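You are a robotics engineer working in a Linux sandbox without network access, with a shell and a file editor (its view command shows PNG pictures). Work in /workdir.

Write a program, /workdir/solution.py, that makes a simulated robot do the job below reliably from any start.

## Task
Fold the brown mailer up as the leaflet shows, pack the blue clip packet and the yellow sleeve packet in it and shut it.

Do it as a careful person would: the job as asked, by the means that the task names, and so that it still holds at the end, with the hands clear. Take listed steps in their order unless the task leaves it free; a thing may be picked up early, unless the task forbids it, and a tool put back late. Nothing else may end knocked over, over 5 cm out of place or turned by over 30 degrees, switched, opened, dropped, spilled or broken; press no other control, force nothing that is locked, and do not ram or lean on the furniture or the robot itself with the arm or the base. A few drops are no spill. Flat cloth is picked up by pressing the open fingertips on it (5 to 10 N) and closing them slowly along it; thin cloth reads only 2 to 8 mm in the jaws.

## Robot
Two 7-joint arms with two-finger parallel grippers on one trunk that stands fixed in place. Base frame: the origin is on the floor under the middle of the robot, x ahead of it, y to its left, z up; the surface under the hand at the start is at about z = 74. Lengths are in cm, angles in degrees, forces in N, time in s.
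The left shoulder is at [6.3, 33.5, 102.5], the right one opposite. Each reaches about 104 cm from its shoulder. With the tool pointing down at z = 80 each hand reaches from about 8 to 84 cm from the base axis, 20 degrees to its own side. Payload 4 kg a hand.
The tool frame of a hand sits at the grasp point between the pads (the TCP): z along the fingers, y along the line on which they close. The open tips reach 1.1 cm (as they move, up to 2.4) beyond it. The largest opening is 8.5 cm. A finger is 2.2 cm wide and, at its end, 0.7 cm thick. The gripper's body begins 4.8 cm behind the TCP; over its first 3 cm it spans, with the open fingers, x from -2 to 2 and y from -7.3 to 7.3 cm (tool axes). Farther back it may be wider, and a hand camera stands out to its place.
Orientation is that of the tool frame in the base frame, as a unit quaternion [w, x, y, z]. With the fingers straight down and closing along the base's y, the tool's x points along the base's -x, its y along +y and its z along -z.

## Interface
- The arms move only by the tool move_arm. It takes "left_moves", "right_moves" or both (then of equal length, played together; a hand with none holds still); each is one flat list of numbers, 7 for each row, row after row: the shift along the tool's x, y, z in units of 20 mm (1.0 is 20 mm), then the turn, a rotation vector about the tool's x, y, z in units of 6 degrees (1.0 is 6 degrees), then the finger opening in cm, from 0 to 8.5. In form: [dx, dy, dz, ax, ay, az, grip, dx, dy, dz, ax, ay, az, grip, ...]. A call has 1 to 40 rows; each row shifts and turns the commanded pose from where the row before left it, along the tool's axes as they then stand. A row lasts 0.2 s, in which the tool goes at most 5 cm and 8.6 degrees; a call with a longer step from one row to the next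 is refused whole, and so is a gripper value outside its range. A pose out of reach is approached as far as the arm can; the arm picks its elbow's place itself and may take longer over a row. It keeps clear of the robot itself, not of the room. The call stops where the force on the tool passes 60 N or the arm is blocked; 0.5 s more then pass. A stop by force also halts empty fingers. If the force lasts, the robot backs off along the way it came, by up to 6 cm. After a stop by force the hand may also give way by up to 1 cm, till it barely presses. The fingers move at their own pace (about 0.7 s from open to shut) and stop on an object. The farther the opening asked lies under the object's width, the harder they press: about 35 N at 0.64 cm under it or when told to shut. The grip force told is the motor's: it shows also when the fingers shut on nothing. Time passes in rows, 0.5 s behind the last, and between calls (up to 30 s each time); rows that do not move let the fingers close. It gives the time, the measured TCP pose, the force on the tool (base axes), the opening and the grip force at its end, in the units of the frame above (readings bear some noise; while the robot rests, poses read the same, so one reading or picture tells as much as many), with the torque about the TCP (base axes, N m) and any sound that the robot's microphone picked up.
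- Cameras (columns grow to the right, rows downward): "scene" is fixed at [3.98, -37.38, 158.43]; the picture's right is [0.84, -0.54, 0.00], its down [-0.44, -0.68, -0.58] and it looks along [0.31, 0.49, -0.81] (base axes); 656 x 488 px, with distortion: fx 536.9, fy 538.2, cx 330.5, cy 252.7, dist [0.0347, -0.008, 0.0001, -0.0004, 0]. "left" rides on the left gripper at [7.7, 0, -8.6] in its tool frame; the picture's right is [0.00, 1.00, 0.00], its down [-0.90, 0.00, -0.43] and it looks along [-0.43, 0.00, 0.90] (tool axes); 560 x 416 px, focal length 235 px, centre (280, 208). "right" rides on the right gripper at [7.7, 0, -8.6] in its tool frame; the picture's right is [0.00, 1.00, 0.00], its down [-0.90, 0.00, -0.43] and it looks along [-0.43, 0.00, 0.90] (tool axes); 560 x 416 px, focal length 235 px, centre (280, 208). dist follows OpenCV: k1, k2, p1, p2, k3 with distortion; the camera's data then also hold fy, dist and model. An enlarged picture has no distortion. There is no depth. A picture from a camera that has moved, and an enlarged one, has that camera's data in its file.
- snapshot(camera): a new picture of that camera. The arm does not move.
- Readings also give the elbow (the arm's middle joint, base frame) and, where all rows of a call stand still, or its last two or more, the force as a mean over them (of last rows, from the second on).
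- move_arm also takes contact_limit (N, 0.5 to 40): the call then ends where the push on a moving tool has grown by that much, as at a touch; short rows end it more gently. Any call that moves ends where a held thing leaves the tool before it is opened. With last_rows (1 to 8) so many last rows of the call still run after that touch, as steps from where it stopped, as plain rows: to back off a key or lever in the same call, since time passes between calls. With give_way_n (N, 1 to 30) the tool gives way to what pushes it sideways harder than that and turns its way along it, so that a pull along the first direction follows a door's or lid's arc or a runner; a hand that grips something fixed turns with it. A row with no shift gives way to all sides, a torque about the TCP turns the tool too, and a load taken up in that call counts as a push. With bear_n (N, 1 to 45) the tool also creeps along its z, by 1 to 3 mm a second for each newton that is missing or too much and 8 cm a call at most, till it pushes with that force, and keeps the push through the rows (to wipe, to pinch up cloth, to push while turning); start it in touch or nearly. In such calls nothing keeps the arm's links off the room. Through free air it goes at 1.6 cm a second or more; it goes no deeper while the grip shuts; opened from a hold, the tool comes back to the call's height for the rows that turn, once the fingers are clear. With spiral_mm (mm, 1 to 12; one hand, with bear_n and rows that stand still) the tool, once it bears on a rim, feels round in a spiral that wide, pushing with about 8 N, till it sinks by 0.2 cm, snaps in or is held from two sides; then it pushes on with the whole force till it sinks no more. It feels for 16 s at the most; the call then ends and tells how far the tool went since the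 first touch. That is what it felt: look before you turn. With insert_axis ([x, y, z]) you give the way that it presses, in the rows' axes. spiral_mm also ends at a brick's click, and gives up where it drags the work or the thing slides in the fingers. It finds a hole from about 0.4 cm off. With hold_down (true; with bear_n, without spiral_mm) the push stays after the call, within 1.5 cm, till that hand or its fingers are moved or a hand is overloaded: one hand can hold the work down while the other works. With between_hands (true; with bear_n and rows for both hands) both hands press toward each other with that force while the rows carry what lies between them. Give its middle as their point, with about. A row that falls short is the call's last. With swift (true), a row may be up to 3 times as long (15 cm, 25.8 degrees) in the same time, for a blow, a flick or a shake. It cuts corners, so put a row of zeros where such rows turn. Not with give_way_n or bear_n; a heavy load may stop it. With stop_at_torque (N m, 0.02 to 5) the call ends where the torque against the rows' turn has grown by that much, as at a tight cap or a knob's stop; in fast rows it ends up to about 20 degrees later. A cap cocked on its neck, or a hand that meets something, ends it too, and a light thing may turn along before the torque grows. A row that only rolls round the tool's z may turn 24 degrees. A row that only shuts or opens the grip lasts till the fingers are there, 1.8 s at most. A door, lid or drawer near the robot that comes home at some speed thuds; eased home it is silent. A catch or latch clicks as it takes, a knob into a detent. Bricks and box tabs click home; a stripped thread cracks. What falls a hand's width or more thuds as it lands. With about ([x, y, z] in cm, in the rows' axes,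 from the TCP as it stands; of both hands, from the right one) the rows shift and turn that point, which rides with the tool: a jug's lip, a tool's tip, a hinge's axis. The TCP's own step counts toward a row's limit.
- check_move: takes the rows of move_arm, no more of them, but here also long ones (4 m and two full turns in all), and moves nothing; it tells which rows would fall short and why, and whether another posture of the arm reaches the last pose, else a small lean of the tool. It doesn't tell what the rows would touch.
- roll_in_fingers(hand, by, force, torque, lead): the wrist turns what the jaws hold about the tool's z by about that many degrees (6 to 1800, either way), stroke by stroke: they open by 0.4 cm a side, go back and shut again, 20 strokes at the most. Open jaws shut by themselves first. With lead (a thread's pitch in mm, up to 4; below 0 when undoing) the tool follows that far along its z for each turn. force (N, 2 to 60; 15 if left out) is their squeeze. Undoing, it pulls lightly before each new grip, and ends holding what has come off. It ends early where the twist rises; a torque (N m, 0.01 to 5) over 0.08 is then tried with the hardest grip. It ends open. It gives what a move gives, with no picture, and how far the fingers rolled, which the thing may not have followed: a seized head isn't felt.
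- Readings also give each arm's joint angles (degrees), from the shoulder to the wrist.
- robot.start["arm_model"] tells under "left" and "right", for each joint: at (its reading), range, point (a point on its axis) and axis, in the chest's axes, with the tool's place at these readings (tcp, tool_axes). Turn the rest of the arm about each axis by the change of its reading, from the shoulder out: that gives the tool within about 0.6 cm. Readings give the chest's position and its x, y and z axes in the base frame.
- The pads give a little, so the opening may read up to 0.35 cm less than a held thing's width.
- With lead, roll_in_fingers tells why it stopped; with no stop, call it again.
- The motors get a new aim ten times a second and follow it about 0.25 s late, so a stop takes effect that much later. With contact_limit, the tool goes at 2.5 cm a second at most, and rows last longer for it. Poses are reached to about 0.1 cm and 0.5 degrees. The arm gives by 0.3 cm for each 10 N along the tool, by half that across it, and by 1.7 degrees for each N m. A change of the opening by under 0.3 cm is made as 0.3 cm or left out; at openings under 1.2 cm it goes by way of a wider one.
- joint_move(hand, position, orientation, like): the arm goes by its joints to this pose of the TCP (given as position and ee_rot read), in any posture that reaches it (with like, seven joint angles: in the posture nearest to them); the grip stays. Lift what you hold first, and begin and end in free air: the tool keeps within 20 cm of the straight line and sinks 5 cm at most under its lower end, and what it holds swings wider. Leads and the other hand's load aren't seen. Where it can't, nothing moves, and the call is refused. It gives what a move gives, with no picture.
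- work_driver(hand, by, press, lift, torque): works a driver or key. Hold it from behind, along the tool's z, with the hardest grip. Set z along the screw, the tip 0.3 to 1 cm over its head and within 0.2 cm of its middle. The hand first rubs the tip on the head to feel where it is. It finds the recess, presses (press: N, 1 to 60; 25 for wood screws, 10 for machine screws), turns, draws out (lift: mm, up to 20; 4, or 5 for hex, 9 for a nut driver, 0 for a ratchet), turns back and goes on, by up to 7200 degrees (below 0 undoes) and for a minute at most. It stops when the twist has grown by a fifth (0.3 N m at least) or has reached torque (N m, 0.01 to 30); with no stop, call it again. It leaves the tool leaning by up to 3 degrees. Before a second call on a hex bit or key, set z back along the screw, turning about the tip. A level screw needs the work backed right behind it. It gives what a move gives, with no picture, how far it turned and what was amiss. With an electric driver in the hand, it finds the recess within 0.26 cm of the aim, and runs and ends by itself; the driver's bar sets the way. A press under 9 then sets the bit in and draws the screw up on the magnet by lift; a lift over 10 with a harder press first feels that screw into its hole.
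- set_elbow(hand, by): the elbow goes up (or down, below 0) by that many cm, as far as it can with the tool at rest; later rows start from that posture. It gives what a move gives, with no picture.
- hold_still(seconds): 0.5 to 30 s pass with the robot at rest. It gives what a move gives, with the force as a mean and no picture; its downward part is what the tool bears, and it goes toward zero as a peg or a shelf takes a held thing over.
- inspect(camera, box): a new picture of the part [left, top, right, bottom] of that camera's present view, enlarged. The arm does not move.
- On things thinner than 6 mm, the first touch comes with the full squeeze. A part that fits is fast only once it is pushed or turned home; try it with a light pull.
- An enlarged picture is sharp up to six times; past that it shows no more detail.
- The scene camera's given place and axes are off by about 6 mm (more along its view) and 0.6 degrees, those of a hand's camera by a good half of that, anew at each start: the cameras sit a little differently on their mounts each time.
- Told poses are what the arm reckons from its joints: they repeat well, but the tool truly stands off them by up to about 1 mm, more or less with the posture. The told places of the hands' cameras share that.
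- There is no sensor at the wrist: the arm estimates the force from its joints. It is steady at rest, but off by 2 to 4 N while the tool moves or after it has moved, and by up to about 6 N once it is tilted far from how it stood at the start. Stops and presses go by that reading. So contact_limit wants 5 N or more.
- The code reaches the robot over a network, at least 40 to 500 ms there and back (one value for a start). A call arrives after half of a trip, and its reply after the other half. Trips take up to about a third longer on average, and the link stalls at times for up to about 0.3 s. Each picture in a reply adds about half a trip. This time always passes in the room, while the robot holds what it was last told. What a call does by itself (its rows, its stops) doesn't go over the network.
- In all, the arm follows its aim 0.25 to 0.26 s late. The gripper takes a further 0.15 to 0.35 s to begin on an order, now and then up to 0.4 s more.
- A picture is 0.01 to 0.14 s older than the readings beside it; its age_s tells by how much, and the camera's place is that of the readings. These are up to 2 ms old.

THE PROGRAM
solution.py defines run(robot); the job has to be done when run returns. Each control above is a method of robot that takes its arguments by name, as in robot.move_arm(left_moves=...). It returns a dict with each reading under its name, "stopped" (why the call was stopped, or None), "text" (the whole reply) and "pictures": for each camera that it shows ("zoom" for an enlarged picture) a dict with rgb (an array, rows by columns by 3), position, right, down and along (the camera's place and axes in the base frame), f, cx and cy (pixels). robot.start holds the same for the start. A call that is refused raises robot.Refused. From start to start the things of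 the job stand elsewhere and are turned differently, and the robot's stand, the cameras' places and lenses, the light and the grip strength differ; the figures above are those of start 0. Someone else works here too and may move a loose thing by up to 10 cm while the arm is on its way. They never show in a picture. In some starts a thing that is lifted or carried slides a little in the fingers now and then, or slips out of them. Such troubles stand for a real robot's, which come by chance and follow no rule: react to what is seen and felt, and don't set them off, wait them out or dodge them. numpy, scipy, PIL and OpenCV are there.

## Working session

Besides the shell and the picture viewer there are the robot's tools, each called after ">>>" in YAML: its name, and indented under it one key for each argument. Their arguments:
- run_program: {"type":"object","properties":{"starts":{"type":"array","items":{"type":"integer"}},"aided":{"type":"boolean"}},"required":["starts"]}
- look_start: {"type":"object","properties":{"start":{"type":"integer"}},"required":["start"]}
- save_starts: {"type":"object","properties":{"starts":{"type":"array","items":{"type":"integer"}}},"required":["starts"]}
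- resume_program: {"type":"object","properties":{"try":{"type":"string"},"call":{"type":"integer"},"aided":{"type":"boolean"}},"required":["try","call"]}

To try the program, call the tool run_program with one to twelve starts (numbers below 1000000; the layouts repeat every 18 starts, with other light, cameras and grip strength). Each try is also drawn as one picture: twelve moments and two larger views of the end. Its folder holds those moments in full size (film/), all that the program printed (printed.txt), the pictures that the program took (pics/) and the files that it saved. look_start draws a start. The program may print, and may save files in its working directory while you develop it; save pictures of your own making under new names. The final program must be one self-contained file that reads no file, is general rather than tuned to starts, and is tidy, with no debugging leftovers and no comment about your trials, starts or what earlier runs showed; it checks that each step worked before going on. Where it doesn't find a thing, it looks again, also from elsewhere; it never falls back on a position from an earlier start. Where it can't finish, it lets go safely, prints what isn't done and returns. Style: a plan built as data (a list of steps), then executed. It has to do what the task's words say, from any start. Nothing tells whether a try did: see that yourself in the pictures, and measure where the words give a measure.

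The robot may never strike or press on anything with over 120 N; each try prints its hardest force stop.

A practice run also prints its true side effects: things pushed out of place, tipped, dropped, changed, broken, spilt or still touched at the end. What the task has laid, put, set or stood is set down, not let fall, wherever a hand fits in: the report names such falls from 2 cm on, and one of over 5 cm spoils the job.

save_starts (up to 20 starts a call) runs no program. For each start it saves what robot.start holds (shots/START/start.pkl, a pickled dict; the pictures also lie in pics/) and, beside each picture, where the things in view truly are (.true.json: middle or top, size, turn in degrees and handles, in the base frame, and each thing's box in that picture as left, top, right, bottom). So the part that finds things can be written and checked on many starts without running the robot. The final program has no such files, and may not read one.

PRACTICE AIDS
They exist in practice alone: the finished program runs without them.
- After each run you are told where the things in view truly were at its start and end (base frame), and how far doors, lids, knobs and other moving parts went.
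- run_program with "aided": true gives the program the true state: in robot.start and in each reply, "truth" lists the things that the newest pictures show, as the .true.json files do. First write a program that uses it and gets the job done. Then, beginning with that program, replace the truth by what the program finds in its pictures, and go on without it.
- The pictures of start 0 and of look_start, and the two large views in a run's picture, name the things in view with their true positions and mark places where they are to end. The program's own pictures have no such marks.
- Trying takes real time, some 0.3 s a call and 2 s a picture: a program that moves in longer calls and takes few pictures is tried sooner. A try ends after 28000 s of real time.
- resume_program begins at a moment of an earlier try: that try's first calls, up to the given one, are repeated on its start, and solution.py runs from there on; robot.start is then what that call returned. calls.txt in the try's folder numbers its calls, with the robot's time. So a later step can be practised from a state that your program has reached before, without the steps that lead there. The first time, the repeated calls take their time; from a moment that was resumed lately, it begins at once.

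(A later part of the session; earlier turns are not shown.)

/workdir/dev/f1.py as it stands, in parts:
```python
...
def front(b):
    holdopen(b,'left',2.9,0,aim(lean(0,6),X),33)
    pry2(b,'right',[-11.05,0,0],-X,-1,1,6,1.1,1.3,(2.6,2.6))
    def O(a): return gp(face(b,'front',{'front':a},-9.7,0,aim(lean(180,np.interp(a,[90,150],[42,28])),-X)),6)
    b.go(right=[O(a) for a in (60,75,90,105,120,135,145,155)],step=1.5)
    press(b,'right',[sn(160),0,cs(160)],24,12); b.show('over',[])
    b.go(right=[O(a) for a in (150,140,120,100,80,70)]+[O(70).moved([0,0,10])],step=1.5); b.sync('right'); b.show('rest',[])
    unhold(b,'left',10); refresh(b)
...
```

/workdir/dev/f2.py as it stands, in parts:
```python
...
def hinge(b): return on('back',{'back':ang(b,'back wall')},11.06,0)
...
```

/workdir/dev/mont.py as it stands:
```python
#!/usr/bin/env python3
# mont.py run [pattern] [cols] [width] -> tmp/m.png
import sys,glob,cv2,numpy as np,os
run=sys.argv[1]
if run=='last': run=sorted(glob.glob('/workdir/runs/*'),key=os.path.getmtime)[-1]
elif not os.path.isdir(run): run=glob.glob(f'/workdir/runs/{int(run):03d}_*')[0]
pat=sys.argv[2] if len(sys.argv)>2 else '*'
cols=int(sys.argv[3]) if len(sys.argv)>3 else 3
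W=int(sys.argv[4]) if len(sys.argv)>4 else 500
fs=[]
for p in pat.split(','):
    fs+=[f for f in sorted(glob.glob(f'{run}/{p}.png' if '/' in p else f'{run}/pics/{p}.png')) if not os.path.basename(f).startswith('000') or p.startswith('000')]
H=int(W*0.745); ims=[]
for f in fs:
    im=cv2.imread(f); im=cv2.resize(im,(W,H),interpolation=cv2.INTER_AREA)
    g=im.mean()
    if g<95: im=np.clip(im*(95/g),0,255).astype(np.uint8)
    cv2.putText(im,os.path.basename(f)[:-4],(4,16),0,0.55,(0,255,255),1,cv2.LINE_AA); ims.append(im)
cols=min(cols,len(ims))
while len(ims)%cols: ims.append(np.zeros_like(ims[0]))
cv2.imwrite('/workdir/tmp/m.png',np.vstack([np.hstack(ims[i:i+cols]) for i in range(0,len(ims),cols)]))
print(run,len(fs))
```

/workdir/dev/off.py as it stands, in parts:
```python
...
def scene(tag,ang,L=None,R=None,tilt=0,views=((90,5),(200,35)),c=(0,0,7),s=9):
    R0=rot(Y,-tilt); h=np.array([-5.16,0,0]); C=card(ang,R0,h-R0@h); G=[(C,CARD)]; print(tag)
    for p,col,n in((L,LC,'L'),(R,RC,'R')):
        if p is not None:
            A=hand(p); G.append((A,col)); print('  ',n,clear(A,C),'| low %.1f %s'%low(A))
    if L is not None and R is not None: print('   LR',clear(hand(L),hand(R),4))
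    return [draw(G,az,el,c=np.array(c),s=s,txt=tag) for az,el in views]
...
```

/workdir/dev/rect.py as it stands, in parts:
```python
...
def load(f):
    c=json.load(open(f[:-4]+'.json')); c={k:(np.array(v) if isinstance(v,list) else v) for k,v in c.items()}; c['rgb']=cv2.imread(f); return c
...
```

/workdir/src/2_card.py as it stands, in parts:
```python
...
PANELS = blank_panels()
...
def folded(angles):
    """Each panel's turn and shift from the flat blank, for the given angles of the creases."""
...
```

```bash
cd /workdir && for s in 17 4; do awk '/^## 9/,/^= 9/' runs/058_start$s/log.txt | cut -c1-170 | sed 's/ lfe.*//' ; done; awk '/^## 10/,/^# try 2/' runs/058_start17/log.txt | sed 's/ q([^)]*) s[-0-9]*//; s/LI=[-0-9]* //; s/ lw=14//; s/ rfe.*//' | cut -c1-170
```

```text
## 9 set the walls upright @131
# try 1 at (43.2,17.9,5.7) FR=77 BA=71 LI=-34
132 move t280 l9 (-0.21,15.40,0.62) F(-1,1,-1) w8.5/0 q(124,22,-35) s12 M(0.0,0.0)y0 FR=77 BA=71 LI=-34
133 move t281 l3 (-0.11,15.38,0.22) F(-6,-0,27) w8.6/2 q(123,22,-35) s12 M(0.0,0.0)y0 FR=77 BA=71 LI=-34
134 snap t281
135 move t285 r12 (0.02,-20.07,11.98) F(2,-1,0) w0.0/26 q(110,26,111) s50 M(0.0,0.0)y0 FR=77 BA=71
136 move t287 r6 (-7.90,-7.02,3.03) F(2,-0,0) w0.0/25 q(125,-19,123) s79 M(0.0,0.0)y0 FR=77
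137 move t289 r7 (-6.06,-7.07,3.02) F(-5,-4,1) w0.0/26 q(121,-13,122) s76 M(0.9,0.1)y2 FR=78
138 move t292 r10 (-7.82,-16.97,9.96) F(0,-1,-0) w0.0/26 q(130,-2,117) s67 M(0.8,0.1)y2 FR=78 BA=71
139 move t294 r7 (8.77,-7.55,3.04) F(2,-10,3) w0.0/26 q(83,32,112) s57 M(0.9,0.3)y2 BA=73
140 move t296 r7 (6.73,-7.36,3.01) F(10,-5,0) w0.0/26 q(88,27,114) s58 M(-0.1,0.3)y-1 BA=83 LI=-35
141 move t299 r10 (8.07,-17.03,9.97) F(1,-2,1) w0.0/26 q(88,41,112) s52 M(-0.1,0.3)y-1 BA=81
142 move t302 r13 (2.38,-17.30,26.70) F(2,0,1) w8.5/0 q(96,43,145) s44 M(-0.1,0.3)y-1 FR=76 BA=80 LI=-35
143 move t303 l2 (-0.14,15.36,1.15) F(-1,1,1) w8.5/0 q(123,24,-34) s13 M(-0.1,0.3)y-1 FR=76 BA=80 LI=-35
144 move t304 l1 (-0.11,15.35,2.43) F(-2,1,0) w8.5/0 q(123,26,-33) s13 M(-0.1,0.3)y-1 FR=76 BA=80 LI=-35
145 move t305 l4 (-0.12,15.32,13.45) F(-1,1,-0) w8.5/0 q(116,46,-22) s13 M(-0.1,0.3)y-1 FR=76 BA=80 LI=-35
146 move t307 l6 (-2.22,16.34,25.65) F(-0,0,0) w8.5/0 q(115,62,33) s18 M(-0.1,0.3)y-1 LI=-35
147 join t309 l0 (-2.20,16.38,25.61) F(-1,1,1) w8.5/0 q(114,56,13) s37
148 snap t309
149 snap t309
= 9 set the walls upright @131 x1 ok t309 (43.1,18.1,5.5) FR=77 BA=80 LI=-35
## 9 set the walls upright @159
# try 1 at (42.3,24.0,5.8) FR=78 BA=75 LI=-35
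160 move t372 l9 (-0.01,15.48,0.63) F(-1,-1,-1) w8.5/0 q(124,22,-24) s12 M(0.0,-0.0)y0 FR=78 BA=75 LI=-35
161 move t373 l3 (0.05,15.49,0.27) F(-6,-0,28) w8.6/3 q(124,21,-25) s12 M(0.0,-0.0)y0 FR=78 BA=75 LI=-35
162 snap t373
163 move t377 r12 (0.03,-20.05,11.95) F(4,1,0) w0.0/34 q(110,19,105) s52 M(0.0,-0.0)y0 FR=78 BA=75
164 move t379 r6 (-8.17,-7.11,3.08) F(5,-1,-1) w0.0/34 q(121,-23,114) s80 M(0.0,-0.0)y0 FR=78
165 move t381 r7 (-6.02,-7.10,3.11) F(-2,-1,0) w0.0/34 q(117,-17,114) s77 M(0.2,-0.0)y0 FR=93
166 move t384 r10 (-8.02,-17.14,10.02) F(5,0,-1) w0.0/34 q(129,-11,111) s70 M(0.2,-0.0)y0 FR=90 BA=75
167 move t386 r7 (8.21,-7.10,2.93) F(4,-1,-0) w0.0/34 q(79,28,108) s59 M(0.2,-0.0)y0 BA=75 LI=-35
168 move t388 r7 (6.10,-7.20,3.02) F(9,3,0) w0.0/34 q(85,23,109) s60 M(-0.1,-0.0)y-1 BA=93 LI=-35
169 move t392 r10 (7.87,-16.95,9.94) F(3,1,-1) w0.0/34 q(88,36,107) s55 M(-0.1,-0.0)y-1 FR=90
170 move t396 r13 (2.25,-17.18,26.77) F(4,0,-0) w8.5/0 q(92,41,136) s44 M(-0.1,-0.0)y-1 FR=90 BA=89 LI=-35
171 move t397 l2 (0.04,15.50,1.26) F(1,-1,-0) w8.5/0 q(124,23,-24) s12 M(-0.1,-0.0)y-1 FR=90 BA=89 LI=-35
172 move t398 l4 (0.03,15.51,12.24) F(-1,-1,-0) w8.5/0 q(118,43,-13) s13 M(-0.1,-0.0)y-1 FR=90 BA=89 LI=-35
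173 move t400 l6 (-2.14,16.29,25.57) F(0,-1,-2) w8.5/0 q(110,67,36) s20 M(-0.1,-0.0)y-1 LI=-35
174 snap t400
175 snap t400
= 9 set the walls upright @159 x1 ok t400 (42.2,24.0,5.2) FR=90 BA=89 LI=-35
## 10 roll the left side in @149
# try 1 at (43.1,18.1,5.5) FR=77 BA=80 lfe=97 lbe=97
150 move t314 r18 (-0.05,-4.44,0.75) F(0,2,1) w0.0/25 M(-0.0,-0.0)y-1 FR=76 BA=80 lfe=97 lbe=97
151 move t315 r3 (-0.02,-4.43,0.41) F(-7,-5,25) w0.0/22 M(-0.0,-0.0)y-1 FR=76 BA=80 lfe=97 lbe=97
152 snap t315
153 move t318 l12 (0.02,22.94,12.06) F(-1,2,2) w5.0/0 M(-0.0,0.1)y-1 FR=76 BA=80 lfe=97 lbe=97
154 move t320 l5 (-0.16,23.45,1.48) F(-2,1,2) w5.0/0 M(-0.0,0.1)y-1 FR=76 BA=80 lfe=97 lbe=97
155 move t321 l3 (-0.18,23.48,-0.01) F(-2,3,8) w5.0/1 M(0.1,0.1)y-1 FR=76 BA=80 lfe=97 lbe=97
156 move t323 l9 (-0.33,22.18,0.76) F(-4,22,4) w5.1/1 M(0.2,-0.1)y0 FR=76 BA=80 lfe=97 lbe=97 lt=5 li=6
157 move t325 l4 (0.20,22.24,0.75) F(-2,19,4) w5.0/0 M(0.2,-0.2)y0 FR=76 BA=80 lfe=97 lbe=97 lt=5 li=6
158 move t327 l8 (0.20,20.87,0.76) F(-3,3,1) w5.0/0 M(0.2,-0.2)y0 FR=76 BA=80 lfe=97 lbe=97 lo=6 lt=9 li=9
159 move t329 l4 (-0.00,19.59,1.91) F(-1,2,2) w5.0/0 M(0.3,-0.1)y0 FR=76 BA=80 lfe=97 lbe=97 lo=12 lt=8 li=8
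160 move t334 l23 (0.01,7.80,10.48) F(-0,1,2) w0.0/26 M(0.3,-0.1)y0 FR=76 BA=80 lfe=97 lbe=100 lo=92 lt=7 li=6
161 move t336 l5 (0.17,7.16,5.80) F(-1,2,4) w5.2/0 M(0.3,-0.1)y0 FR=76 BA=80 lfe=102 lbe=107 lo=93 lt=64 li=20
162 move t337 l4 (0.16,7.03,4.86) F(-1,2,5) w4.5/1 M(0.3,-0.1)y0 FR=77 BA=80 lfe=102 lbe=98 lo=92 lt=72 li=34
163 move t339 l3 (0.16,7.83,5.01) F(-2,3,3) w2.3/7 M(0.3,-0.1)y0 FR=77 BA=80 lfe=92 lbe=92 lo=89 lt=70 li=60
164 move t340 l3 (0.07,8.25,5.55) F(-0,1,5) w2.0/7 M(0.3,-0.1)y0 FR=77 BA=80 lfe=88 lbe=91 lo=86 lt=63 li=61
165 move t342 l3 (0.05,7.90,4.74) F(-1,-0,4) w2.2/2 M(0.3,-0.1)y0 FR=77 BA=80 lfe=90 lbe=91 lo=88 lt=69 li=69
166 move t343 l4 (0.01,7.63,3.35) F(-2,-1,2) w2.7/1 M(0.3,-0.1)y0 FR=77 BA=80 lfe=89 lbe=90 lo=88 lt=66 li=83
167 move t345 l5 (0.03,7.35,1.78) F(-3,1,3) w3.3/1 M(0.3,-0.0)y0 FR=77 BA=80 lfe=89 lbe=90 lo=88 lt=65 li=89
168 move t346 l3 (0.08,7.67,1.47) F(-1,-0,2) w2.6/1 M(0.3,-0.0)y0 FR=77 BA=80 lfe=89 lbe=89 lo=89 lt=63 li=99
169 move t347 l1 (0.00,7.66,1.47) F(-2,-1,-0) w2.6/1 M(0.3,-0.0)y0 FR=78 BA=80 lfe=89 lbe=89 lo=89 lt=62 li=99
170 move t348 l2 (-0.01,8.03,1.34) F(1,1,2) w1.8/3 M(0.3,-0.0)y0 FR=78 BA=80 lfe=90 lbe=89 lo=89 lt=62 li=107
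171 move t350 l2 (0.00,8.41,1.31) F(0,-1,2) w1.1/6 M(0.3,-0.0)y0 FR=78 BA=80 lfe=90 lbe=90 lo=90 lt=57 li=121
172 move t351 l1 (-0.00,8.42,1.30) F(1,-0,1) w1.1/6 M(0.3,-0.0)y0 FR=78 BA=80 lfe=90 lbe=90 lo=90 lt=57 li=121
173 move t352 l4 (-0.01,8.48,1.29) F(1,2,0) w0.9/13 M(0.3,-0.0)y0 FR=79 BA=80 lfe=90 lbe=90 lo=90 lt=59 li=121
174 move t354 l4 (-0.01,8.38,1.34) F(-2,-1,0) w1.3/1 M(0.3,-0.0)y0 FR=79 BA=80 lfe=90 lbe=90 lo=90 lt=56 li=119
175 move t356 l4 (0.01,8.38,1.30) F(-0,1,1) w3.0/1 M(0.3,-0.0)y0 FR=79 BA=80 lfe=89 lbe=90 lo=90 lt=54 li=112
176 move t358 l6 (0.02,8.33,8.52) F(-3,1,-2) w0.0/26 M(0.3,0.1)y0 FR=79 BA=80 lfe=87 lbe=88 lo=51 lt=37 li=70
177 move t359 l1 (-0.06,8.42,6.55) F(1,2,4) w0.0/26 M(0.3,0.1)y0 FR=79 BA=80 lfe=89 lbe=88 lo=50 lt=41 li=77
178 move t361 l6 (-0.04,8.18,6.42) F(-5,1,30) w0.0/21 M(0.3,0.1)y0 FR=79 BA=80 lfe=95 lbe=93 lo=53 lt=40 li=79
179 move t363 l5 (-0.08,18.40,14.33) F(-1,1,1) w0.0/26 M(0.4,0.0)y0 FR=79 BA=80 lfe=95 lbe=93 lt=37 li=70
180 move t365 l6 (-2.26,16.35,25.51) F(1,-2,3) w8.5/0 M(0.4,0.0)y0 FR=79 BA=80 lfe=95 lbe=93 lo=51 li=70
181 move t366 r2 (0.07,-4.44,0.45) F(1,3,4) w0.0/23 M(0.3,-0.0)y0 FR=79 BA=80 lfe=95 lbe=93 lo=51 li=70
182 move t367 r4 (-0.08,-4.46,11.30) F(1,-0,-0) w0.0/26 M(0.2,-0.0)y0 FR=79 BA=80 lfe=95 lbe=93 li=70
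183 move t371 r15 (2.20,-17.36,26.65) F(2,0,-1) w8.5/0 M(0.2,-0.0)y0 lfe=95 lbe=93 lo=50 lt=37 li=70
184 snap t371
185 snap t371
# try 2 at (43.3,18.1,5.7) FR=80 BA=80 lfe=95 lbe=93 lo=50 lt=37 li=70
```

```bash
cd /workdir && awk '/^## 7/,/^= 8/' runs/058_start4/log.txt | sed 's/ q([^)]*) s[-0-9]*//; s/LI=[-0-9]* //; s/ lw=13//' | cut -c1-150;  awk '/^## 10/,/^= 10/' runs/058_start4/log.txt | sed 's/ q([^)]*) s[-0-9]*//; s/LI=[-0-9]* //; s/ lw=1.//; s/ rfe.*//' | cut -c1-170
```

```text
## 7 fold the left ears in @123
# try 1 at (42.2,24.0,5.9) FR=89 BA=83 lfe=-37 lbe=-39 rfe=-37 rbe=-39
124 move t275 r9 (-0.05,-15.47,0.57) F(1,-0,0) w8.5/0 M(-0.0,0.0)y0 FR=90 BA=83 lfe=-37 rfe=-37 rbe=-39
125 move t277 r3 (-0.01,-15.44,0.22) F(-5,-5,24) w8.6/1 M(-0.0,0.0)y0 FR=90 BA=83 lfe=-37 rfe=-37 rbe=-39
126 snap t277
127 move t280 l12 (0.07,19.97,12.06) F(-0,-0,-2) w0.0/32 M(-0.0,0.0)y0 FR=90 BA=83 rfe=-37 rbe=-39
128 move t282 l7 (11.06,10.62,1.70) F(-0,-0,-2) w0.0/32 M(-0.0,0.0)y0 BA=83 lbe=-39 rfe=-37 rbe=-39
129 move t287 l19 (3.75,5.10,1.65) F(-1,0,-3) w0.0/32 M(-0.0,0.0)y0 FR=90 BA=80 lfe=-37 lbe=167 rfe=-37 rbe=-39
130 hold t292
131 move t296 l11 (2.05,16.28,6.69) F(-2,-0,-2) w0.0/32 M(0.1,-0.0)y0 lfe=-37 lbe=98 rfe=-37 rbe=-39
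132 move t298 l8 (-10.84,10.63,1.64) F(1,-1,-2) w0.0/32 M(0.1,-0.0)y0 FR=90 lfe=-37 lbe=98 rfe=-37 rbe=-39
133 move t302 l19 (-3.51,5.11,1.59) F(0,0,-1) w0.0/32 M(0.1,-0.0)y0 FR=80 BA=80 lfe=164 lbe=98 rfe=-37 rbe=-39
134 hold t308
135 move t311 l11 (-1.82,16.28,6.62) F(0,-0,-2) w0.0/32 M(0.1,-0.0)y0 lfe=97 lbe=98 rfe=-37 rbe=-39
136 move t314 l12 (-2.17,16.27,25.66) F(-2,-0,-2) w8.5/0 M(0.1,-0.0)y0 FR=80 BA=80 lfe=97 lbe=98 rfe=-37 rbe=-39
137 move t316 r2 (-0.05,-15.55,0.64) F(1,-2,0) w8.5/0 M(0.1,-0.0)y0 FR=80 BA=80 lfe=97 lbe=98 rfe=-37 rbe=-39
138 move t317 r4 (0.07,-15.46,11.78) F(2,-2,0) w8.5/0 M(0.1,-0.0)y0 FR=80 BA=80 lfe=97 rfe=-37 rbe=-39
139 move t319 r6 (2.46,-17.18,26.92) F(1,-0,-1) w8.5/0 M(0.1,-0.0)y0 lfe=97 lbe=98 rfe=-37 rbe=-39
140 snap t319
141 snap t319
= 7 fold the left ears in @123 x1 ok t319 (42.3,24.0,5.7) FR=79 BA=80 lfe=97 lbe=98 rfe=-37 rbe=-39
## 8 fold the right ears in @141
# try 1 at (42.3,24.0,5.7) FR=79 BA=80 lfe=97 lbe=98 rfe=-37 rbe=-39
142 move t322 l9 (-0.07,15.48,0.56) F(-0,-0,-0) w8.5/0 M(0.0,-0.0)y0 FR=80 BA=80 lfe=97 lbe=98 rbe=-39
143 move t324 l3 (-0.01,15.50,0.31) F(-6,0,27) w8.6/3 M(0.0,-0.0)y0 FR=80 BA=80 lfe=97 lbe=98 rbe=-39
144 snap t324
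145 move t327 r12 (-0.08,-20.12,12.03) F(3,0,-0) w0.0/34 M(0.0,-0.0)y0 FR=80 BA=80 lfe=97 lbe=98
146 move t330 r7 (10.87,-10.71,1.62) F(4,-0,1) w0.0/33 M(0.0,-0.0)y0 BA=80 lfe=97 lbe=98 rbe=-39
147 move t335 r19 (3.60,-5.17,1.47) F(1,-0,1) w0.0/33 M(0.0,-0.0)y0 FR=80 BA=75 lfe=97 lbe=98 rfe=-37 rbe=161
148 hold t341
149 move t344 r11 (1.96,-16.34,6.52) F(3,-0,0) w0.0/34 M(0.0,-0.0)y0 lfe=97 lbe=98 rfe=-37 rbe=95
150 move t346 r8 (-11.00,-10.70,1.58) F(3,-0,-0) w0.0/34 M(0.0,-0.0)y0 FR=80 lfe=97 lbe=98 rfe=-37 rbe=95
151 move t350 r19 (-3.65,-5.14,1.53) F(5,1,-0) w0.0/34 M(0.0,-0.0)y0 FR=78 BA=75 lfe=97 lbe=98 rfe=164 rbe=95
152 hold t356
153 move t359 r11 (-1.92,-16.31,6.53) F(4,2,-1) w0.0/33 M(0.0,-0.0)y0 lfe=97 lbe=98 rfe=96 rbe=95
154 move t363 r13 (2.33,-17.30,26.79) F(4,0,-1) w8.5/0 M(0.0,-0.0)y0 FR=78 BA=75 lfe=97 lbe=98 rfe=96 rbe=95
155 move t364 l2 (-0.02,15.58,1.29) F(1,-0,-1) w8.5/0 M(0.0,-0.0)y0 FR=78 BA=75 lfe=97 lbe=98 rfe=96 rbe=95
156 move t365 l4 (0.02,15.58,12.29) F(1,-0,-1) w8.5/0 M(0.0,-0.0)y0 FR=78 BA=75 lfe=97 lbe=98 rfe=96
157 move t368 l6 (-2.17,16.25,25.54) F(-0,-0,-1) w8.5/0 M(0.0,-0.0)y0 lfe=97 lbe=98 rfe=96 rbe=95
158 snap t368
159 snap t368
= 8 fold the right ears in @141 x1 ok t368 (42.3,24.0,5.8) FR=78 BA=75 lfe=97 lbe=98 rfe=96 rbe=95
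## 10 roll the left side in @175
# try 1 at (42.2,24.0,5.2) FR=90 BA=89 lfe=96 lbe=98
176 move t406 r18 (0.05,-4.63,0.76) F(1,-0,1) w0.0/34 M(-0.0,0.0)y-0 FR=90 BA=89 lfe=96 lbe=98
177 move t407 r3 (0.08,-4.58,0.39) F(-5,-6,22) w0.0/32 M(-0.0,0.0)y-0 FR=90 BA=88 lfe=96 lbe=98
178 snap t407
179 move t411 l12 (-0.07,22.93,11.97) F(-0,-2,-1) w5.0/0 M(0.1,-0.0)y-0 FR=90 BA=88 lfe=96 lbe=98
180 move t413 l5 (-0.25,23.38,1.53) F(-0,-0,-1) w5.0/0 M(0.1,0.1)y-0 FR=90 BA=88 lbe=98
181 move t415 l3 (-0.14,23.60,0.09) F(-1,2,11) w5.1/2 M(0.1,0.1)y-0 FR=90 BA=88 lbe=98
182 move t417 l9 (-0.27,22.39,0.74) F(-3,18,2) w5.0/1 M(0.2,-0.0)y-0 FR=90 BA=88 lbe=98 lt=5 li=6
183 move t419 l4 (0.27,22.36,0.69) F(-0,18,2) w5.0/0 M(0.2,-0.0)y-0 FR=90 BA=88 lbe=98 lt=4 li=6
184 move t421 l8 (0.27,21.06,0.74) F(1,4,-1) w5.0/0 M(0.2,-0.0)y-0 FR=90 BA=88 lbe=98 lo=6 lt=9 li=8
185 move t423 l4 (-0.02,19.64,1.80) F(0,0,-3) w5.0/0 M(0.2,-0.0)y-0 FR=90 BA=88 lfe=96 lo=12 lt=8 li=7
186 move t428 l23 (0.02,7.93,10.46) F(-0,3,-2) w0.0/31 M(0.3,0.1)y-0 FR=90 BA=88 lfe=96 lbe=98 lo=91 lt=9 li=8
187 move t430 l5 (0.12,7.21,5.83) F(-1,0,1) w5.2/0 M(0.3,0.1)y-0 FR=90 BA=88 lfe=97 lbe=98 lo=90 lt=75 li=11
188 move t431 l4 (0.15,7.14,4.86) F(2,0,1) w4.5/0 M(0.3,0.1)y-0 FR=90 BA=88 lfe=97 lbe=98 lo=89 lt=94 li=10
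189 move t433 l3 (0.05,7.78,5.11) F(-1,-3,0) w2.9/2 M(0.3,0.1)y-0 FR=90 BA=88 lfe=94 lbe=93 lo=88 lt=98 li=12
190 move t434 l3 (0.00,8.28,5.54) F(-2,-2,-2) w2.0/4 M(0.3,0.1)y-0 FR=90 BA=88 lfe=89 lbe=89 lo=88 lt=99 li=12
191 move t436 l3 (0.10,8.12,4.76) F(-1,2,4) w2.2/6 M(0.3,0.1)y-0 FR=90 BA=88 lfe=89 lbe=90 lo=88 lt=99 li=36
192 move t438 l4 (0.00,7.84,3.33) F(-0,2,-0) w2.6/3 M(0.3,0.2)y-0 FR=90 BA=88 lfe=89 lbe=90 lo=89 lt=98 li=50
193 move t440 l5 (-0.02,7.45,1.86) F(-1,-1,-0) w3.4/1 M(0.3,0.2)y-0 FR=90 BA=88 lfe=89 lbe=90 lo=89 lt=98 li=52
194 move t441 l3 (0.02,7.84,1.66) F(-1,-1,6) w2.5/5 M(0.3,0.2)y-0 FR=90 BA=88 lfe=90 lbe=90 lo=89 lt=98 li=62
195 move t442 l2 (0.04,8.00,1.66) F(1,-3,7) w2.3/19 M(0.3,0.2)y-0 FR=90 BA=88 lfe=89 lbe=89 lo=89 lt=91 li=73
196 move t444 l2 (0.05,8.44,1.70) F(-1,-0,11) w1.4/13 M(0.3,0.2)y-0 FR=90 BA=88 lfe=89 lbe=89 lo=90 lt=71 li=104
197 move t446 l4 (0.06,8.65,1.62) F(-1,2,8) w1.0/11 M(0.3,0.2)y-0 FR=90 BA=88 lfe=90 lbe=90 lo=90 lt=73 li=107
198 move t448 l4 (-0.02,8.52,1.27) F(1,-1,-2) w1.3/0 M(0.3,0.2)y-0 FR=90 BA=88 lfe=90 lbe=90 lo=90 lt=79 li=100
199 move t450 l4 (0.00,8.52,1.22) F(2,-1,-1) w3.0/0 M(0.3,0.2)y-0 FR=90 BA=88 lfe=90 lbe=90 lo=90 lt=80 li=100
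200 move t452 l6 (-0.05,8.53,8.41) F(0,-1,-2) w0.0/34 M(0.3,0.2)y-0 FR=90 BA=88 lfe=90 lbe=90 lo=90 lt=80 li=99
201 move t453 l1 (-0.03,8.32,6.54) F(-1,-0,-1) w0.0/34 M(0.3,0.2)y-0 FR=90 BA=88 lfe=90 lbe=90 lo=90 lt=81 li=98
202 move t455 l6 (0.11,8.26,6.24) F(-4,1,30) w0.0/34 M(0.4,0.2)y-0 FR=90 BA=88 lfe=90 lbe=90 lo=90 lt=95 li=84
203 move t457 l5 (-0.04,18.34,14.01) F(2,-1,-1) w0.0/34 M(0.4,0.2)y-0 FR=90 BA=88 lbe=90 li=85
204 move t459 l6 (-2.18,16.28,25.53) F(-0,-1,-2) w8.5/0 M(0.4,0.2)y-0 FR=90 BA=88 lfe=89 lbe=90 li=85
205 join t462 l0 (-2.20,16.32,25.57) F(-0,0,-2) w8.5/0
206 move t463 r2 (0.29,-4.44,0.46) F(3,2,6) w0.0/31 M(0.3,0.2)y-0 FR=90 BA=88 lfe=89 lbe=90 li=85
207 move t465 r4 (0.11,-4.59,11.10) F(3,1,-1) w0.0/34 M(0.3,0.2)y-0 FR=90 BA=88 lt=94 li=85
208 move t470 r15 (2.29,-17.28,26.47) F(3,1,0) w8.5/0 M(0.3,0.2)y-0 lfe=89 lbe=90 lo=90 lt=94 li=85
209 snap t470
210 snap t470
= 10 roll the left side in @175 x1 ok t470 (42.5,24.1,5.3) FR=90 BA=89 lfe=89 lbe=90 lo=90 lt=94 li=85
```

```bash
cd /workdir && awk '/^## 13/,/^## 17/' runs/058_start4/log.txt | sed 's/ lfe=[0-9]*//; s/ lbe=[0-9]*//; s/ l[oti]=[0-9]*//g; s/ r[oti]=[0-9]*//g; s/ r[fb]e=[0-9]*//g; s/FR=90 //' | cut -c1-165; ls runs/058_start4/ runs/058_start4/film | head -80 | tr '\n' ' '
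```

```text
## 13 fold the left wing @244
# try 1 at (42.7,24.2,5.1) BA=89 LI=-36 lw=12
245 move t540 r8 (-1.56,-8.49,2.82) F(0,-2,-0) w4.5/0 q(78,55,97) s29 M(-0.0,-0.0)y-0 BA=89 LI=-36
246 move t542 r5 (-1.51,-8.46,2.81) F(1,-2,0) w1.0/42 q(78,55,97) s29 M(0.0,0.1)y-0 BA=89 LI=-36
247 snap t542
248 move t546 l13 (10.02,10.72,9.04) F(-1,-1,-4) w0.0/34 q(67,86,70) s78 M(0.0,0.0)y-0 BA=89 lw=12
249 move t552 l28 (8.03,4.51,10.47) F(0,-1,-1) w1.0/0 q(80,74,68) s78 M(0.0,0.0)y-0 BA=90 LI=-38 lw=169
250 hold t559
251 move t563 l16 (7.49,16.70,13.94) F(-0,2,-4) w5.3/0 q(66,93,69) s76 M(0.0,0.0)y-0 BA=90 LI=-38 lw=100
252 move t566 l10 (-2.20,16.26,25.60) F(1,1,-2) w8.5/0 q(108,64,18) s39 M(0.0,-0.1)y-0 BA=90 LI=-38
253 move t570 r8 (-3.09,-8.51,11.59) F(3,0,1) w4.5/0 q(76,64,100) s29 M(0.0,-0.1)y-0 BA=90 LI=-38 lw=100
254 move t572 r6 (2.35,-17.34,26.77) F(4,1,0) w8.5/0 q(92,42,132) s47 M(0.0,-0.1)y-0 LI=-38 lw=100
255 snap t572
256 snap t572
= 13 fold the left wing @244 x1 ok t572 (42.7,24.2,5.1) BA=90 LI=-38 lw=100
## 14 fold the flap @256
# try 1 at (42.7,24.2,5.1) BA=90 LI=-38 lw=100
257 move t576 l15 (0.06,9.49,7.58) F(-0,1,-1) w7.1/0 q(119,34,-81) s15 M(0.0,-0.0)y-0 BA=90 LI=-38 lw=100
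258 move t577 l1 (-0.02,9.53,6.29) F(1,1,-1) w7.1/0 q(120,32,-81) s16 M(0.0,-0.0)y-0 BA=90 LI=-38 lw=100
259 move t579 l3 (0.10,9.56,5.94) F(-5,1,31) w7.3/14 q(120,32,-80) s16 M(0.0,-0.0)y-0t1 BA=90 LI=-38 lw=100
260 snap t579
261 move t585 r24 (12.97,-4.14,16.34) F(4,1,-2) w4.0/0 q(64,46,74) s60 M(0.0,-0.1)y-0t1 BA=90 LI=-38 lw=100
262 move t587 r4 (12.95,-4.20,16.31) F(3,-0,-1) w0.3/36 q(64,46,74) s60 M(0.0,-0.1)y-0t1 BA=90 LI=-38 lw=100
263 move t591 r17 (8.43,-4.31,15.27) F(5,-2,3) w0.3/36 q(100,-6,147) s92 M(0.0,-0.1)y-0 BA=89 LI=-35 FL=104 lw=100
264 move t593 r6 (9.92,-4.18,16.75) F(5,-1,1) w0.3/37 q(91,10,123) s78 M(0.1,0.0)y-0t1 BA=90 LI=-37 FL=61 lw=100
265 move t596 r7 (9.94,-16.04,16.70) F(5,-1,1) w3.5/0 q(96,19,123) s78 M(0.1,-0.1)y-0t1 BA=90 LI=-37 FL=53 lw=100
266 move t598 r11 (2.34,-17.34,26.87) F(3,2,0) w8.5/0 q(92,42,133) s46 M(0.1,-0.1)y-0t1 BA=90 LI=-37 FL=53 lw=100
267 move t600 l2 (-0.01,9.50,6.63) F(-0,-2,-0) w7.0/0 q(120,32,-80) s15 M(0.1,-0.1)y-0 BA=90 LI=-37 FL=53 lw=100 STOP stopped in row 2 (left hand): the held thing le
268 move t601 l1 (0.12,9.47,8.08) F(-1,0,-2) w7.0/0 q(119,35,-80) s15 M(0.1,-0.1)y-0 BA=90 LI=-37 FL=53 lw=100
269 move t602 l4 (0.16,9.49,19.04) F(1,-1,-2) w7.0/0 q(110,56,-79) s11 M(0.1,-0.1)y-0 BA=90 LI=-37 FL=53 lw=100
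270 move t606 l13 (-2.16,16.35,25.57) F(0,-0,-1) w8.5/0 q(108,67,32) s24 M(0.1,-0.1)y-0 LI=-37 FL=53 lw=100
271 snap t606
272 snap t606
= 14 fold the flap @256 x1 ok t606 (42.8,24.2,5.2) BA=91 LI=-37 FL=53 lw=100
## 15 fold the right wing @272
# try 1 at (42.8,24.2,5.2) BA=91 LI=-37 FL=53 lw=100
273 move t610 l15 (-0.11,9.49,7.58) F(0,-0,-2) w7.0/0 q(120,34,-75) s12 M(0.0,-0.0)y-0 BA=90 LI=-37 FL=53 lw=100
274 move t611 l1 (0.02,9.46,6.23) F(0,-1,-1) w7.0/0 q(120,32,-74) s12 M(0.0,-0.0)y-0 BA=90 LI=-37 FL=53 lw=100
275 move t612 l3 (0.18,9.49,5.94) F(-3,-0,29) w7.4/14 q(119,32,-73) s13 M(0.0,-0.0)y-0 BA=90 LI=-37 FL=53 lw=100
276 snap t612
277 move t618 r23 (9.85,-10.65,8.96) F(3,-1,-3) w0.0/34 q(71,47,82) s60 M(0.0,-0.1)y-0t1 BA=90 lw=100
278 move t625 r28 (7.91,-4.54,10.47) F(5,1,-1) w0.9/0 q(73,41,81) s60 M(0.0,-0.1)y-0t1 BA=91 LI=-6 FL=50 lw=100 rw=19
279 hold t632
280 move t636 r16 (7.33,-16.75,14.01) F(4,1,-0) w5.2/0 q(82,46,81) s58 M(0.0,-0.1)y-1t1 BA=91 LI=-8 FL=50 lw=100 rw=16
281 move t640 r17 (2.20,-17.24,26.88) F(3,-0,1) w8.3/0 q(92,42,133) s46 M(0.0,-0.1)y-1t1 BA=91 LI=-8 FL=50 lw=100
282 move t640 l2 (0.06,9.39,6.42) F(0,-1,-1) w7.0/0 q(120,32,-74) s12 M(0.0,-0.1)y-1 BA=91 LI=-8 FL=50 lw=100 rw=16 STOP stopped in row 2 (left hand): the held thing
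283 move t642 l1 (0.21,9.38,8.05) F(0,0,-1) w7.0/0 q(119,36,-73) s12 M(0.0,-0.1)y-1 BA=91 LI=-8 FL=50 lw=100 rw=16
284 move t643 l4 (0.18,9.42,19.11) F(0,-1,-1) w7.0/0 q(110,57,-75) s8 M(0.0,-0.1)y-1 BA=91 LI=-8 FL=50 lw=100 rw=16
285 move t646 l13 (-2.18,16.40,25.53) F(1,-0,-1) w8.4/0 q(108,70,40) s16 M(0.0,-0.1)y-1 LI=-8 FL=50 lw=100 rw=16
286 join t649 l0 (-2.14,16.30,25.58) F(-1,-0,-1) w8.4/0 q(108,63,8) s48
287 snap t649
288 snap t649
# try 2 at (42.8,24.2,4.2) BA=91 LI=-8 FL=50 lw=100 rw=16
289 move t654 l14 (-0.09,9.43,7.51) F(1,-0,0) w7.0/0 q(119,34,-85) s18 M(0.0,0.0)y-0 BA=91 LI=-8 FL=50 lw=100 rw=16
290 move t654 l1 (0.05,9.51,6.28) F(-0,1,-1) w7.0/0 q(119,32,-84) s18 M(0.0,0.0)y-0 BA=91 LI=-8 FL=50 lw=100
291 move t656 l3 (0.14,9.55,5.93) F(-3,1,29) w7.3/13 q(119,32,-84) s18 M(0.0,0.0)y-0t1 BA=91 LI=-9 FL=50 lw=100
292 snap t656
293 move t661 r18 (7.71,-10.67,10.89) F(5,1,-0) w0.0/34 q(90,24,104) s69 M(0.0,-0.0)y-0t1 BA=91 LI=-9 lw=100 rw=16
294 move t667 r28 (5.49,-4.59,11.19) F(3,-1,1) w1.0/1 q(91,16,102) s72 M(0.1,-0.0)y-0t2 LI=-9 lw=100 rw=166
295 hold t674
296 move t678 r16 (4.68,-16.71,14.39) F(5,-1,-1) w5.3/0 q(100,24,105) s68 M(0.1,-0.0)y-0t1 BA=90 LI=-12 FL=49 lw=100 rw=99
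297 move t681 r14 (2.25,-17.35,26.82) F(3,-1,0) w8.5/0 q(94,40,132) s46 M(0.1,-0.0)y-0t1 BA=90 LI=-12 FL=49 lw=100 rw=99
298 move t682 l2 (0.05,9.43,6.51) F(0,-0,-2) w7.0/0 q(119,33,-84) s18 M(0.1,-0.0)y-0 BA=90 LI=-12 FL=49 lw=100 rw=99 STOP stopped in row 2 (left hand): the held thin
299 move t683 l1 (0.09,9.45,8.01) F(0,-1,-2) w7.0/0 q(118,36,-83) s18 M(0.1,-0.0)y-0 BA=90 LI=-12 FL=49 lw=100 rw=99
300 move t685 l4 (0.07,9.44,19.03) F(1,-0,-2) w7.0/0 q(110,56,-82) s14 M(0.1,-0.0)y-0 BA=90 LI=-12 FL=49 lw=100 rw=99
301 move t688 l13 (-2.18,16.28,25.59) F(0,-1,-1) w8.3/0 q(107,65,23) s34 M(0.1,-0.0)y-0 LI=-12 FL=49 lw=100 rw=99
302 snap t688
303 snap t688
= 15 fold the right wing @272 x2 ok t688 (43.0,24.2,4.1) BA=91 LI=-12 FL=49 lw=100 rw=99
## 16 pack the blue packet @303
# try 1 at (43.0,24.2,4.1) BA=91 LI=-12 FL=49 lw=100 rw=99
304 move t691 r8 (2.52,-40.96,9.70) F(2,-0,1) w7.7/0 q(100,56,131) s33 M(-0.1,-0.0)y-0 BA=90 LI=-12 FL=49 lw=100 rw=99
305 snap t691
306 move t693 r5 (2.56,-40.95,1.79) F(2,0,2) w7.7/0 q(103,46,125) s32 M(-0.1,-0.0)y-0 BA=90 LI=-12 FL=49 lw=100 rw=99
307 move t696 r6 (2.61,-40.96,1.89) F(2,-2,-2) w5.0/25 q(103,46,126) s32 M(-0.1,-0.0)y-0 BA=90 LI=-12 FL=49 lw=100 rw=99
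308 move t697 r2 (2.60,-40.93,4.92) F(1,-1,-1) w5.0/24 q(102,50,128) s32 M(-0.1,-0.0)y-0 BA=90 LI=-12 FL=49 lw=100 rw=99
309 move t701 r18 (0.30,0.01,8.39) F(1,-3,0) w5.0/25 q(38,82,114) s39 M(-0.1,8.6)y15 BA=90 LI=-11 FL=49 lw=100 rw=105
310 move t704 r5 (0.61,0.48,3.52) F(2,-1,25) w5.0/24 q(42,75,112) s38 M(-0.1,8.8)y16 BA=90 LI=-11 FL=49 lw=100 rw=99
311 move t706 r3 (0.63,0.46,2.42) F(2,-0,3) w5.7/27 q(42,75,112) s38 M(-0.0,8.9)y15 BA=90 LI=-11 FL=49 lw=100 rw=99 STOP stopped in row 3 (right hand): the force on 
312 move t707 r4 (0.64,0.46,2.15) F(2,-1,2) w6.4/0 q(42,74,112) s38 M(-0.0,8.9)y15 BA=90 LI=-11 FL=49 lw=100 rw=99
313 move t709 r3 (0.68,0.45,13.09) F(1,-2,2) w6.4/0 q(33,87,116) s38 M(-0.0,8.9)y15 BA=90 LI=-11 FL=49 lw=100 rw=99
314 move t712 r7 (2.31,-17.36,26.67) F(2,-2,1) w8.5/0 q(94,41,130) s46 M(-0.0,8.9)y15 BA=90 LI=-11 FL=49 lw=100 rw=99
315 snap t712
316 snap t712
= 16 pack the blue packet @303 x1 ok t712 (42.3,33.2,18.5) BA=90 LI=-11 FL=49 lw=100 rw=99
## 17 pack the yellow packet @316
runs/058_start4/: calls.txt film film.png log.txt pics printed.txt shot_006.png shot_007.png shot_009.png shot_011.png shot_012.png shot_014.png shot_018.png shot_022.png shot_024.png shot_027.png shot_028.png shot_031.png shot_048.png shot_049.png shot_052.png shot_070.png shot_071.png shot_074.png shot_092.png shot_093.png shot_096.png shot_114.png shot_115.png shot_122.png shot_123.png shot_126.png shot_140.png shot_141.png shot_144.png shot_158.png shot_159.png shot_162.png shot_174.png shot_175.png shot_178.png shot_209.png shot_210.png shot_213.png shot_243.png shot_244.png shot_247.png shot_255.png shot_256.png shot_260.png shot_271.png shot_272.png shot_276.png shot_287.png shot_288.png shot_292.png shot_302.png shot_303.png shot_305.png shot_315.png shot_316.png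 shot_318.png shot_326.png shot_327.png shot_329.png shot_331.png shot_339.png shot_340.png shot_345.png shot_346.png shots.pkl solution.py state_00.pkl state_01.pkl state_02.pkl state_03.pkl state_04.pkl state_05.pkl state_06.pkl 
```

```bash
cd /workdir && dev/mont.py runs/058_start4 './shot_027,./shot_048,./shot_049,./shot_052,./shot_122,./shot_123,./shot_126,./shot_158,./shot_159' 3 560
```

```text
runs/058_start4 9
```

View /workdir/tmp/m.png

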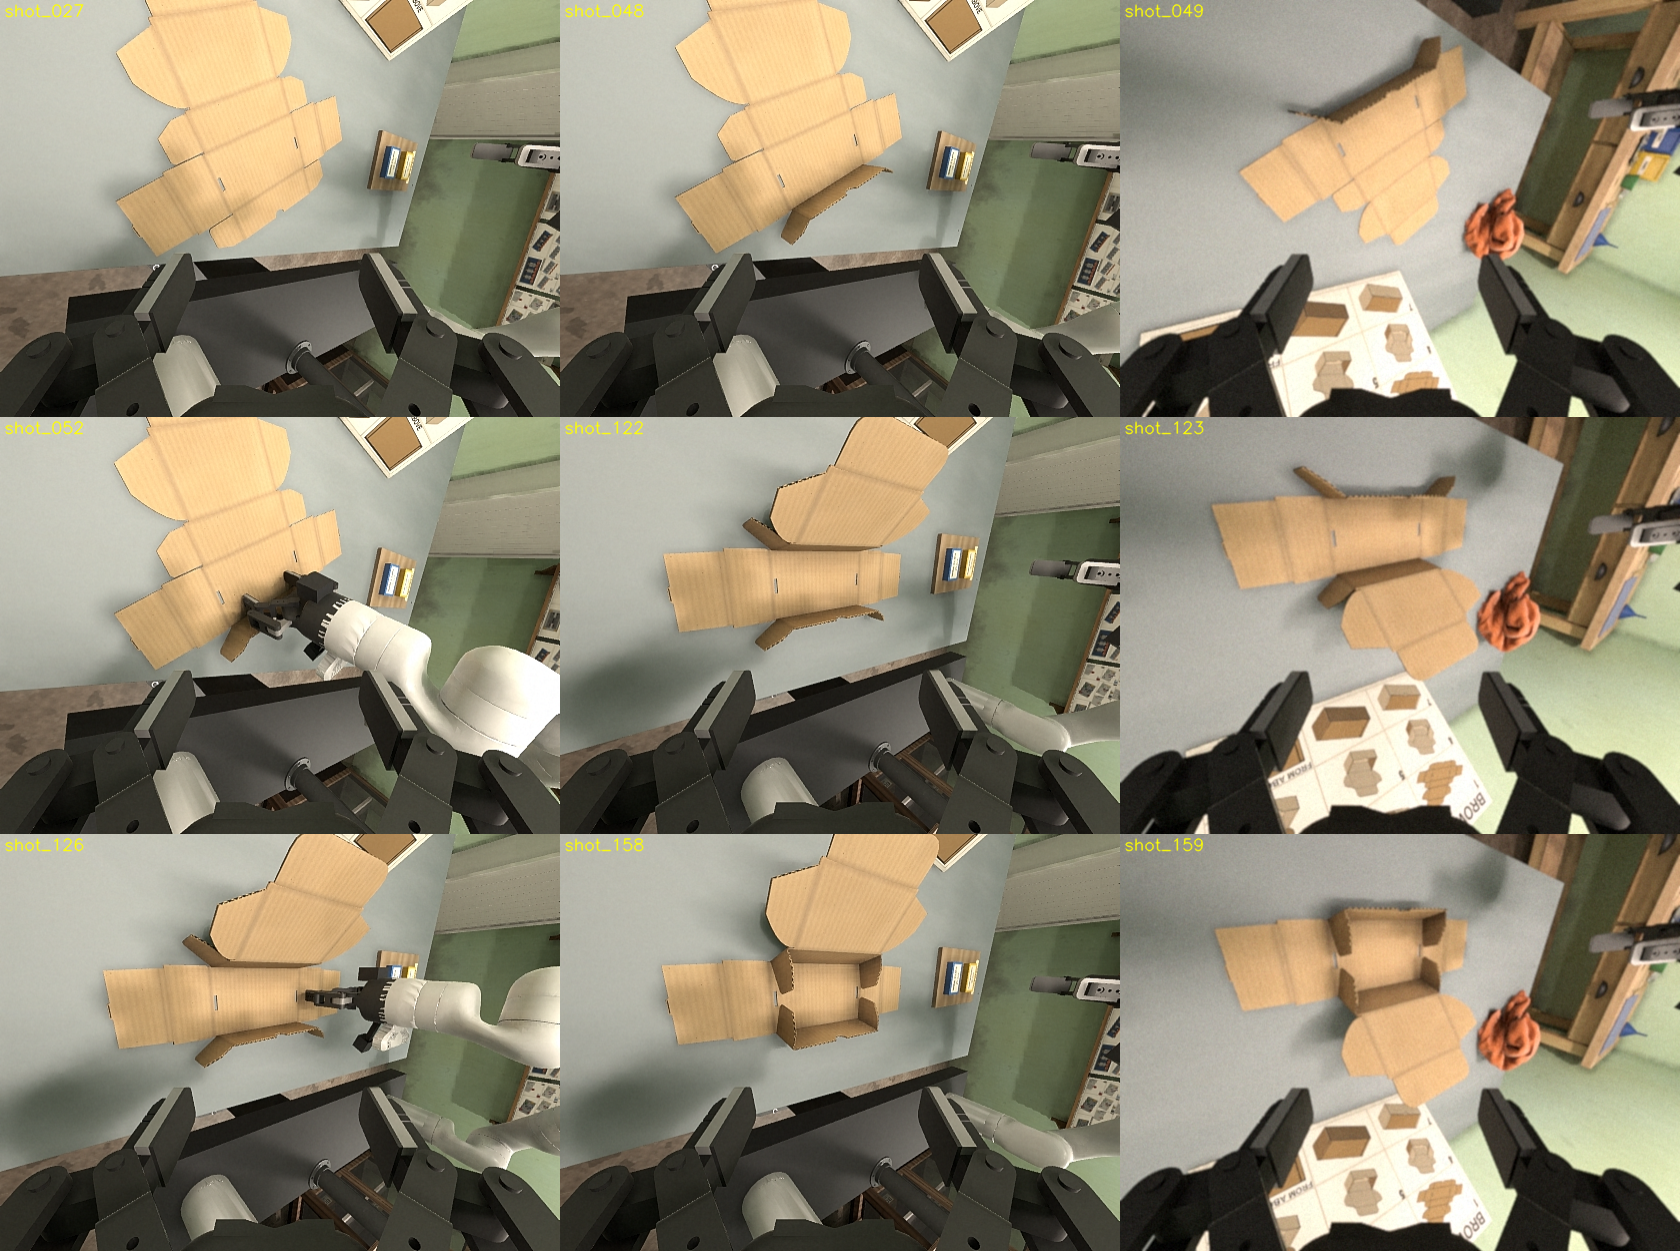

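```bash
cd /workdir
cat > tmp/a.py <<'E'
import glob; exec(''.join(open(f).read() for f in sorted(glob.glob('/workdir/src/*.py'))))
def com(ang):
    F=folded(ang); m=0; c=np.zeros(3)
    for n,p in PANELS.items():
        M=cv2.moments(np.float32(p.outline)); R,t=F[n]; a=M['m00']; m+=a; c+=a*(R@[M['m10']/a,M['m01']/a,0]+t)
    return m,c/m
for fr in (0,88):
  for b in (0,25,30,35,40,45): print(fr,b,com({'front':fr,'back':b,'left front ear':-37*(fr>0),'right front ear':-37*(fr>0)}))
import json
for s in range(18):
    T=json.load(open(glob.glob(f'shots/{s}/pics/*scene.true.json')[0])); T=T['things'] if isinstance(T,dict) else T
    T={t['name']:t for t in T}
    print(s,[(k[:12],[round(x) for x in T[k]['centre'][:2]],round(T[k]['yaw'])) for k in T if 'centre' in T[k] and not k.startswith('brown mailer ') and 'packet' not in k])
E
python3 tmp/a.py
```

```text
0 0 (1011.5855432770484, array([5.19376741e+00, 2.24769598e-16, 0.00000000e+00]))
0 25 (1011.5855432770484, array([4.83503269e+00, 2.24769598e-16, 1.73947391e+00]))
0 30 (1011.5855432770484, array([4.67446853e+00, 2.24769598e-16, 2.05937593e+00]))
0 35 (1011.5855432770484, array([4.48663408e+00, 2.24769598e-16, 2.36406654e+00]))
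0 40 (1011.5855432770484, array([4.27295885e+00, 2.24769598e-16, 2.65122686e+00]))
0 45 (1011.5855432770484, array([4.03506905e+00, 2.24769598e-16, 2.91867142e+00]))
88 0 (1011.5855432770484, array([ 5.50808720e+00, -2.24769598e-16,  4.25010109e-01]))
88 25 (1011.5855432770484, array([ 5.14935247e+00, -2.24769598e-16,  2.16448402e+00]))
88 30 (1011.5855432770484, array([ 4.98878832e+00, -2.24769598e-16,  2.48438604e+00]))
88 35 (1011.5855432770484, array([ 4.80095387e+00, -2.24769598e-16,  2.78907665e+00]))
88 40 (1011.5855432770484, array([ 4.58727864e+00, -2.24769598e-16,  3.07623697e+00]))
88 45 (1011.5855432770484, array([ 4.34938884e+00, -2.24769598e-16,  3.34368153e+00]))
0 [('brown mailer', [30, 20], -79), ('spares work ', [37, -20], 140), ('mailer leafl', [74, 10], -95)]
1 [('brown mailer', [39, 21], -100), ('spares work ', [53, -21], 65)]
2 [('brown mailer', [39, 18], -117), ('spares work ', [52, -21], 154)]
3 [('brown mailer', [32, 15], -60), ('spares work ', [38, -21], 18)]
4 [('brown mailer', [40, 23], -54), ('spares work ', [49, -22], 6)]
5 [('brown mailer', [38, 7], -61), ('spares work ', [46, -31], 32)]
6 [('brown mailer', [41, 18], -68), ('spares work ', [51, -14], -158)]
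7 [('brown mailer', [59, 17], -118), ('spares work ', [65, -19], -30)]
8 [('brown mailer', [41, 21], -60), ('spares work ', [47, -20], -131)]
9 [('brown mailer', [38, 26], -88), ('spares work ', [47, -16], 107)]
10 [('brown mailer', [39, 19], -91), ('spares work ', [41, -16], -109)]
11 [('brown mailer', [47, 21], -93), ('spares work ', [54, -8], -61)]
12 [('brown mailer', [36, 19], -84), ('spares work ', [50, -23], -54), ('mailer leafl', [74, 21], -79)]
13 [('brown mailer', [46, 17], -70), ('spares work ', [42, -21], -123)]
14 [('brown mailer', [48, 9], -110), ('spares work ', [56, -24], 59)]
15 [('brown mailer', [37, 17], -58), ('spares work ', [49, -20], 165), ('mailer leafl', [76, 16], -95)]
16 [('brown mailer', [39, 23], -114), ('spares work ', [35, -15], 93), ('mailer leafl', [78, 7], -94)]
17 [('brown mailer', [32, 18], -119), ('spares work ', [45, -22], 78), ('mailer leafl', [75, -3], -93)]
```

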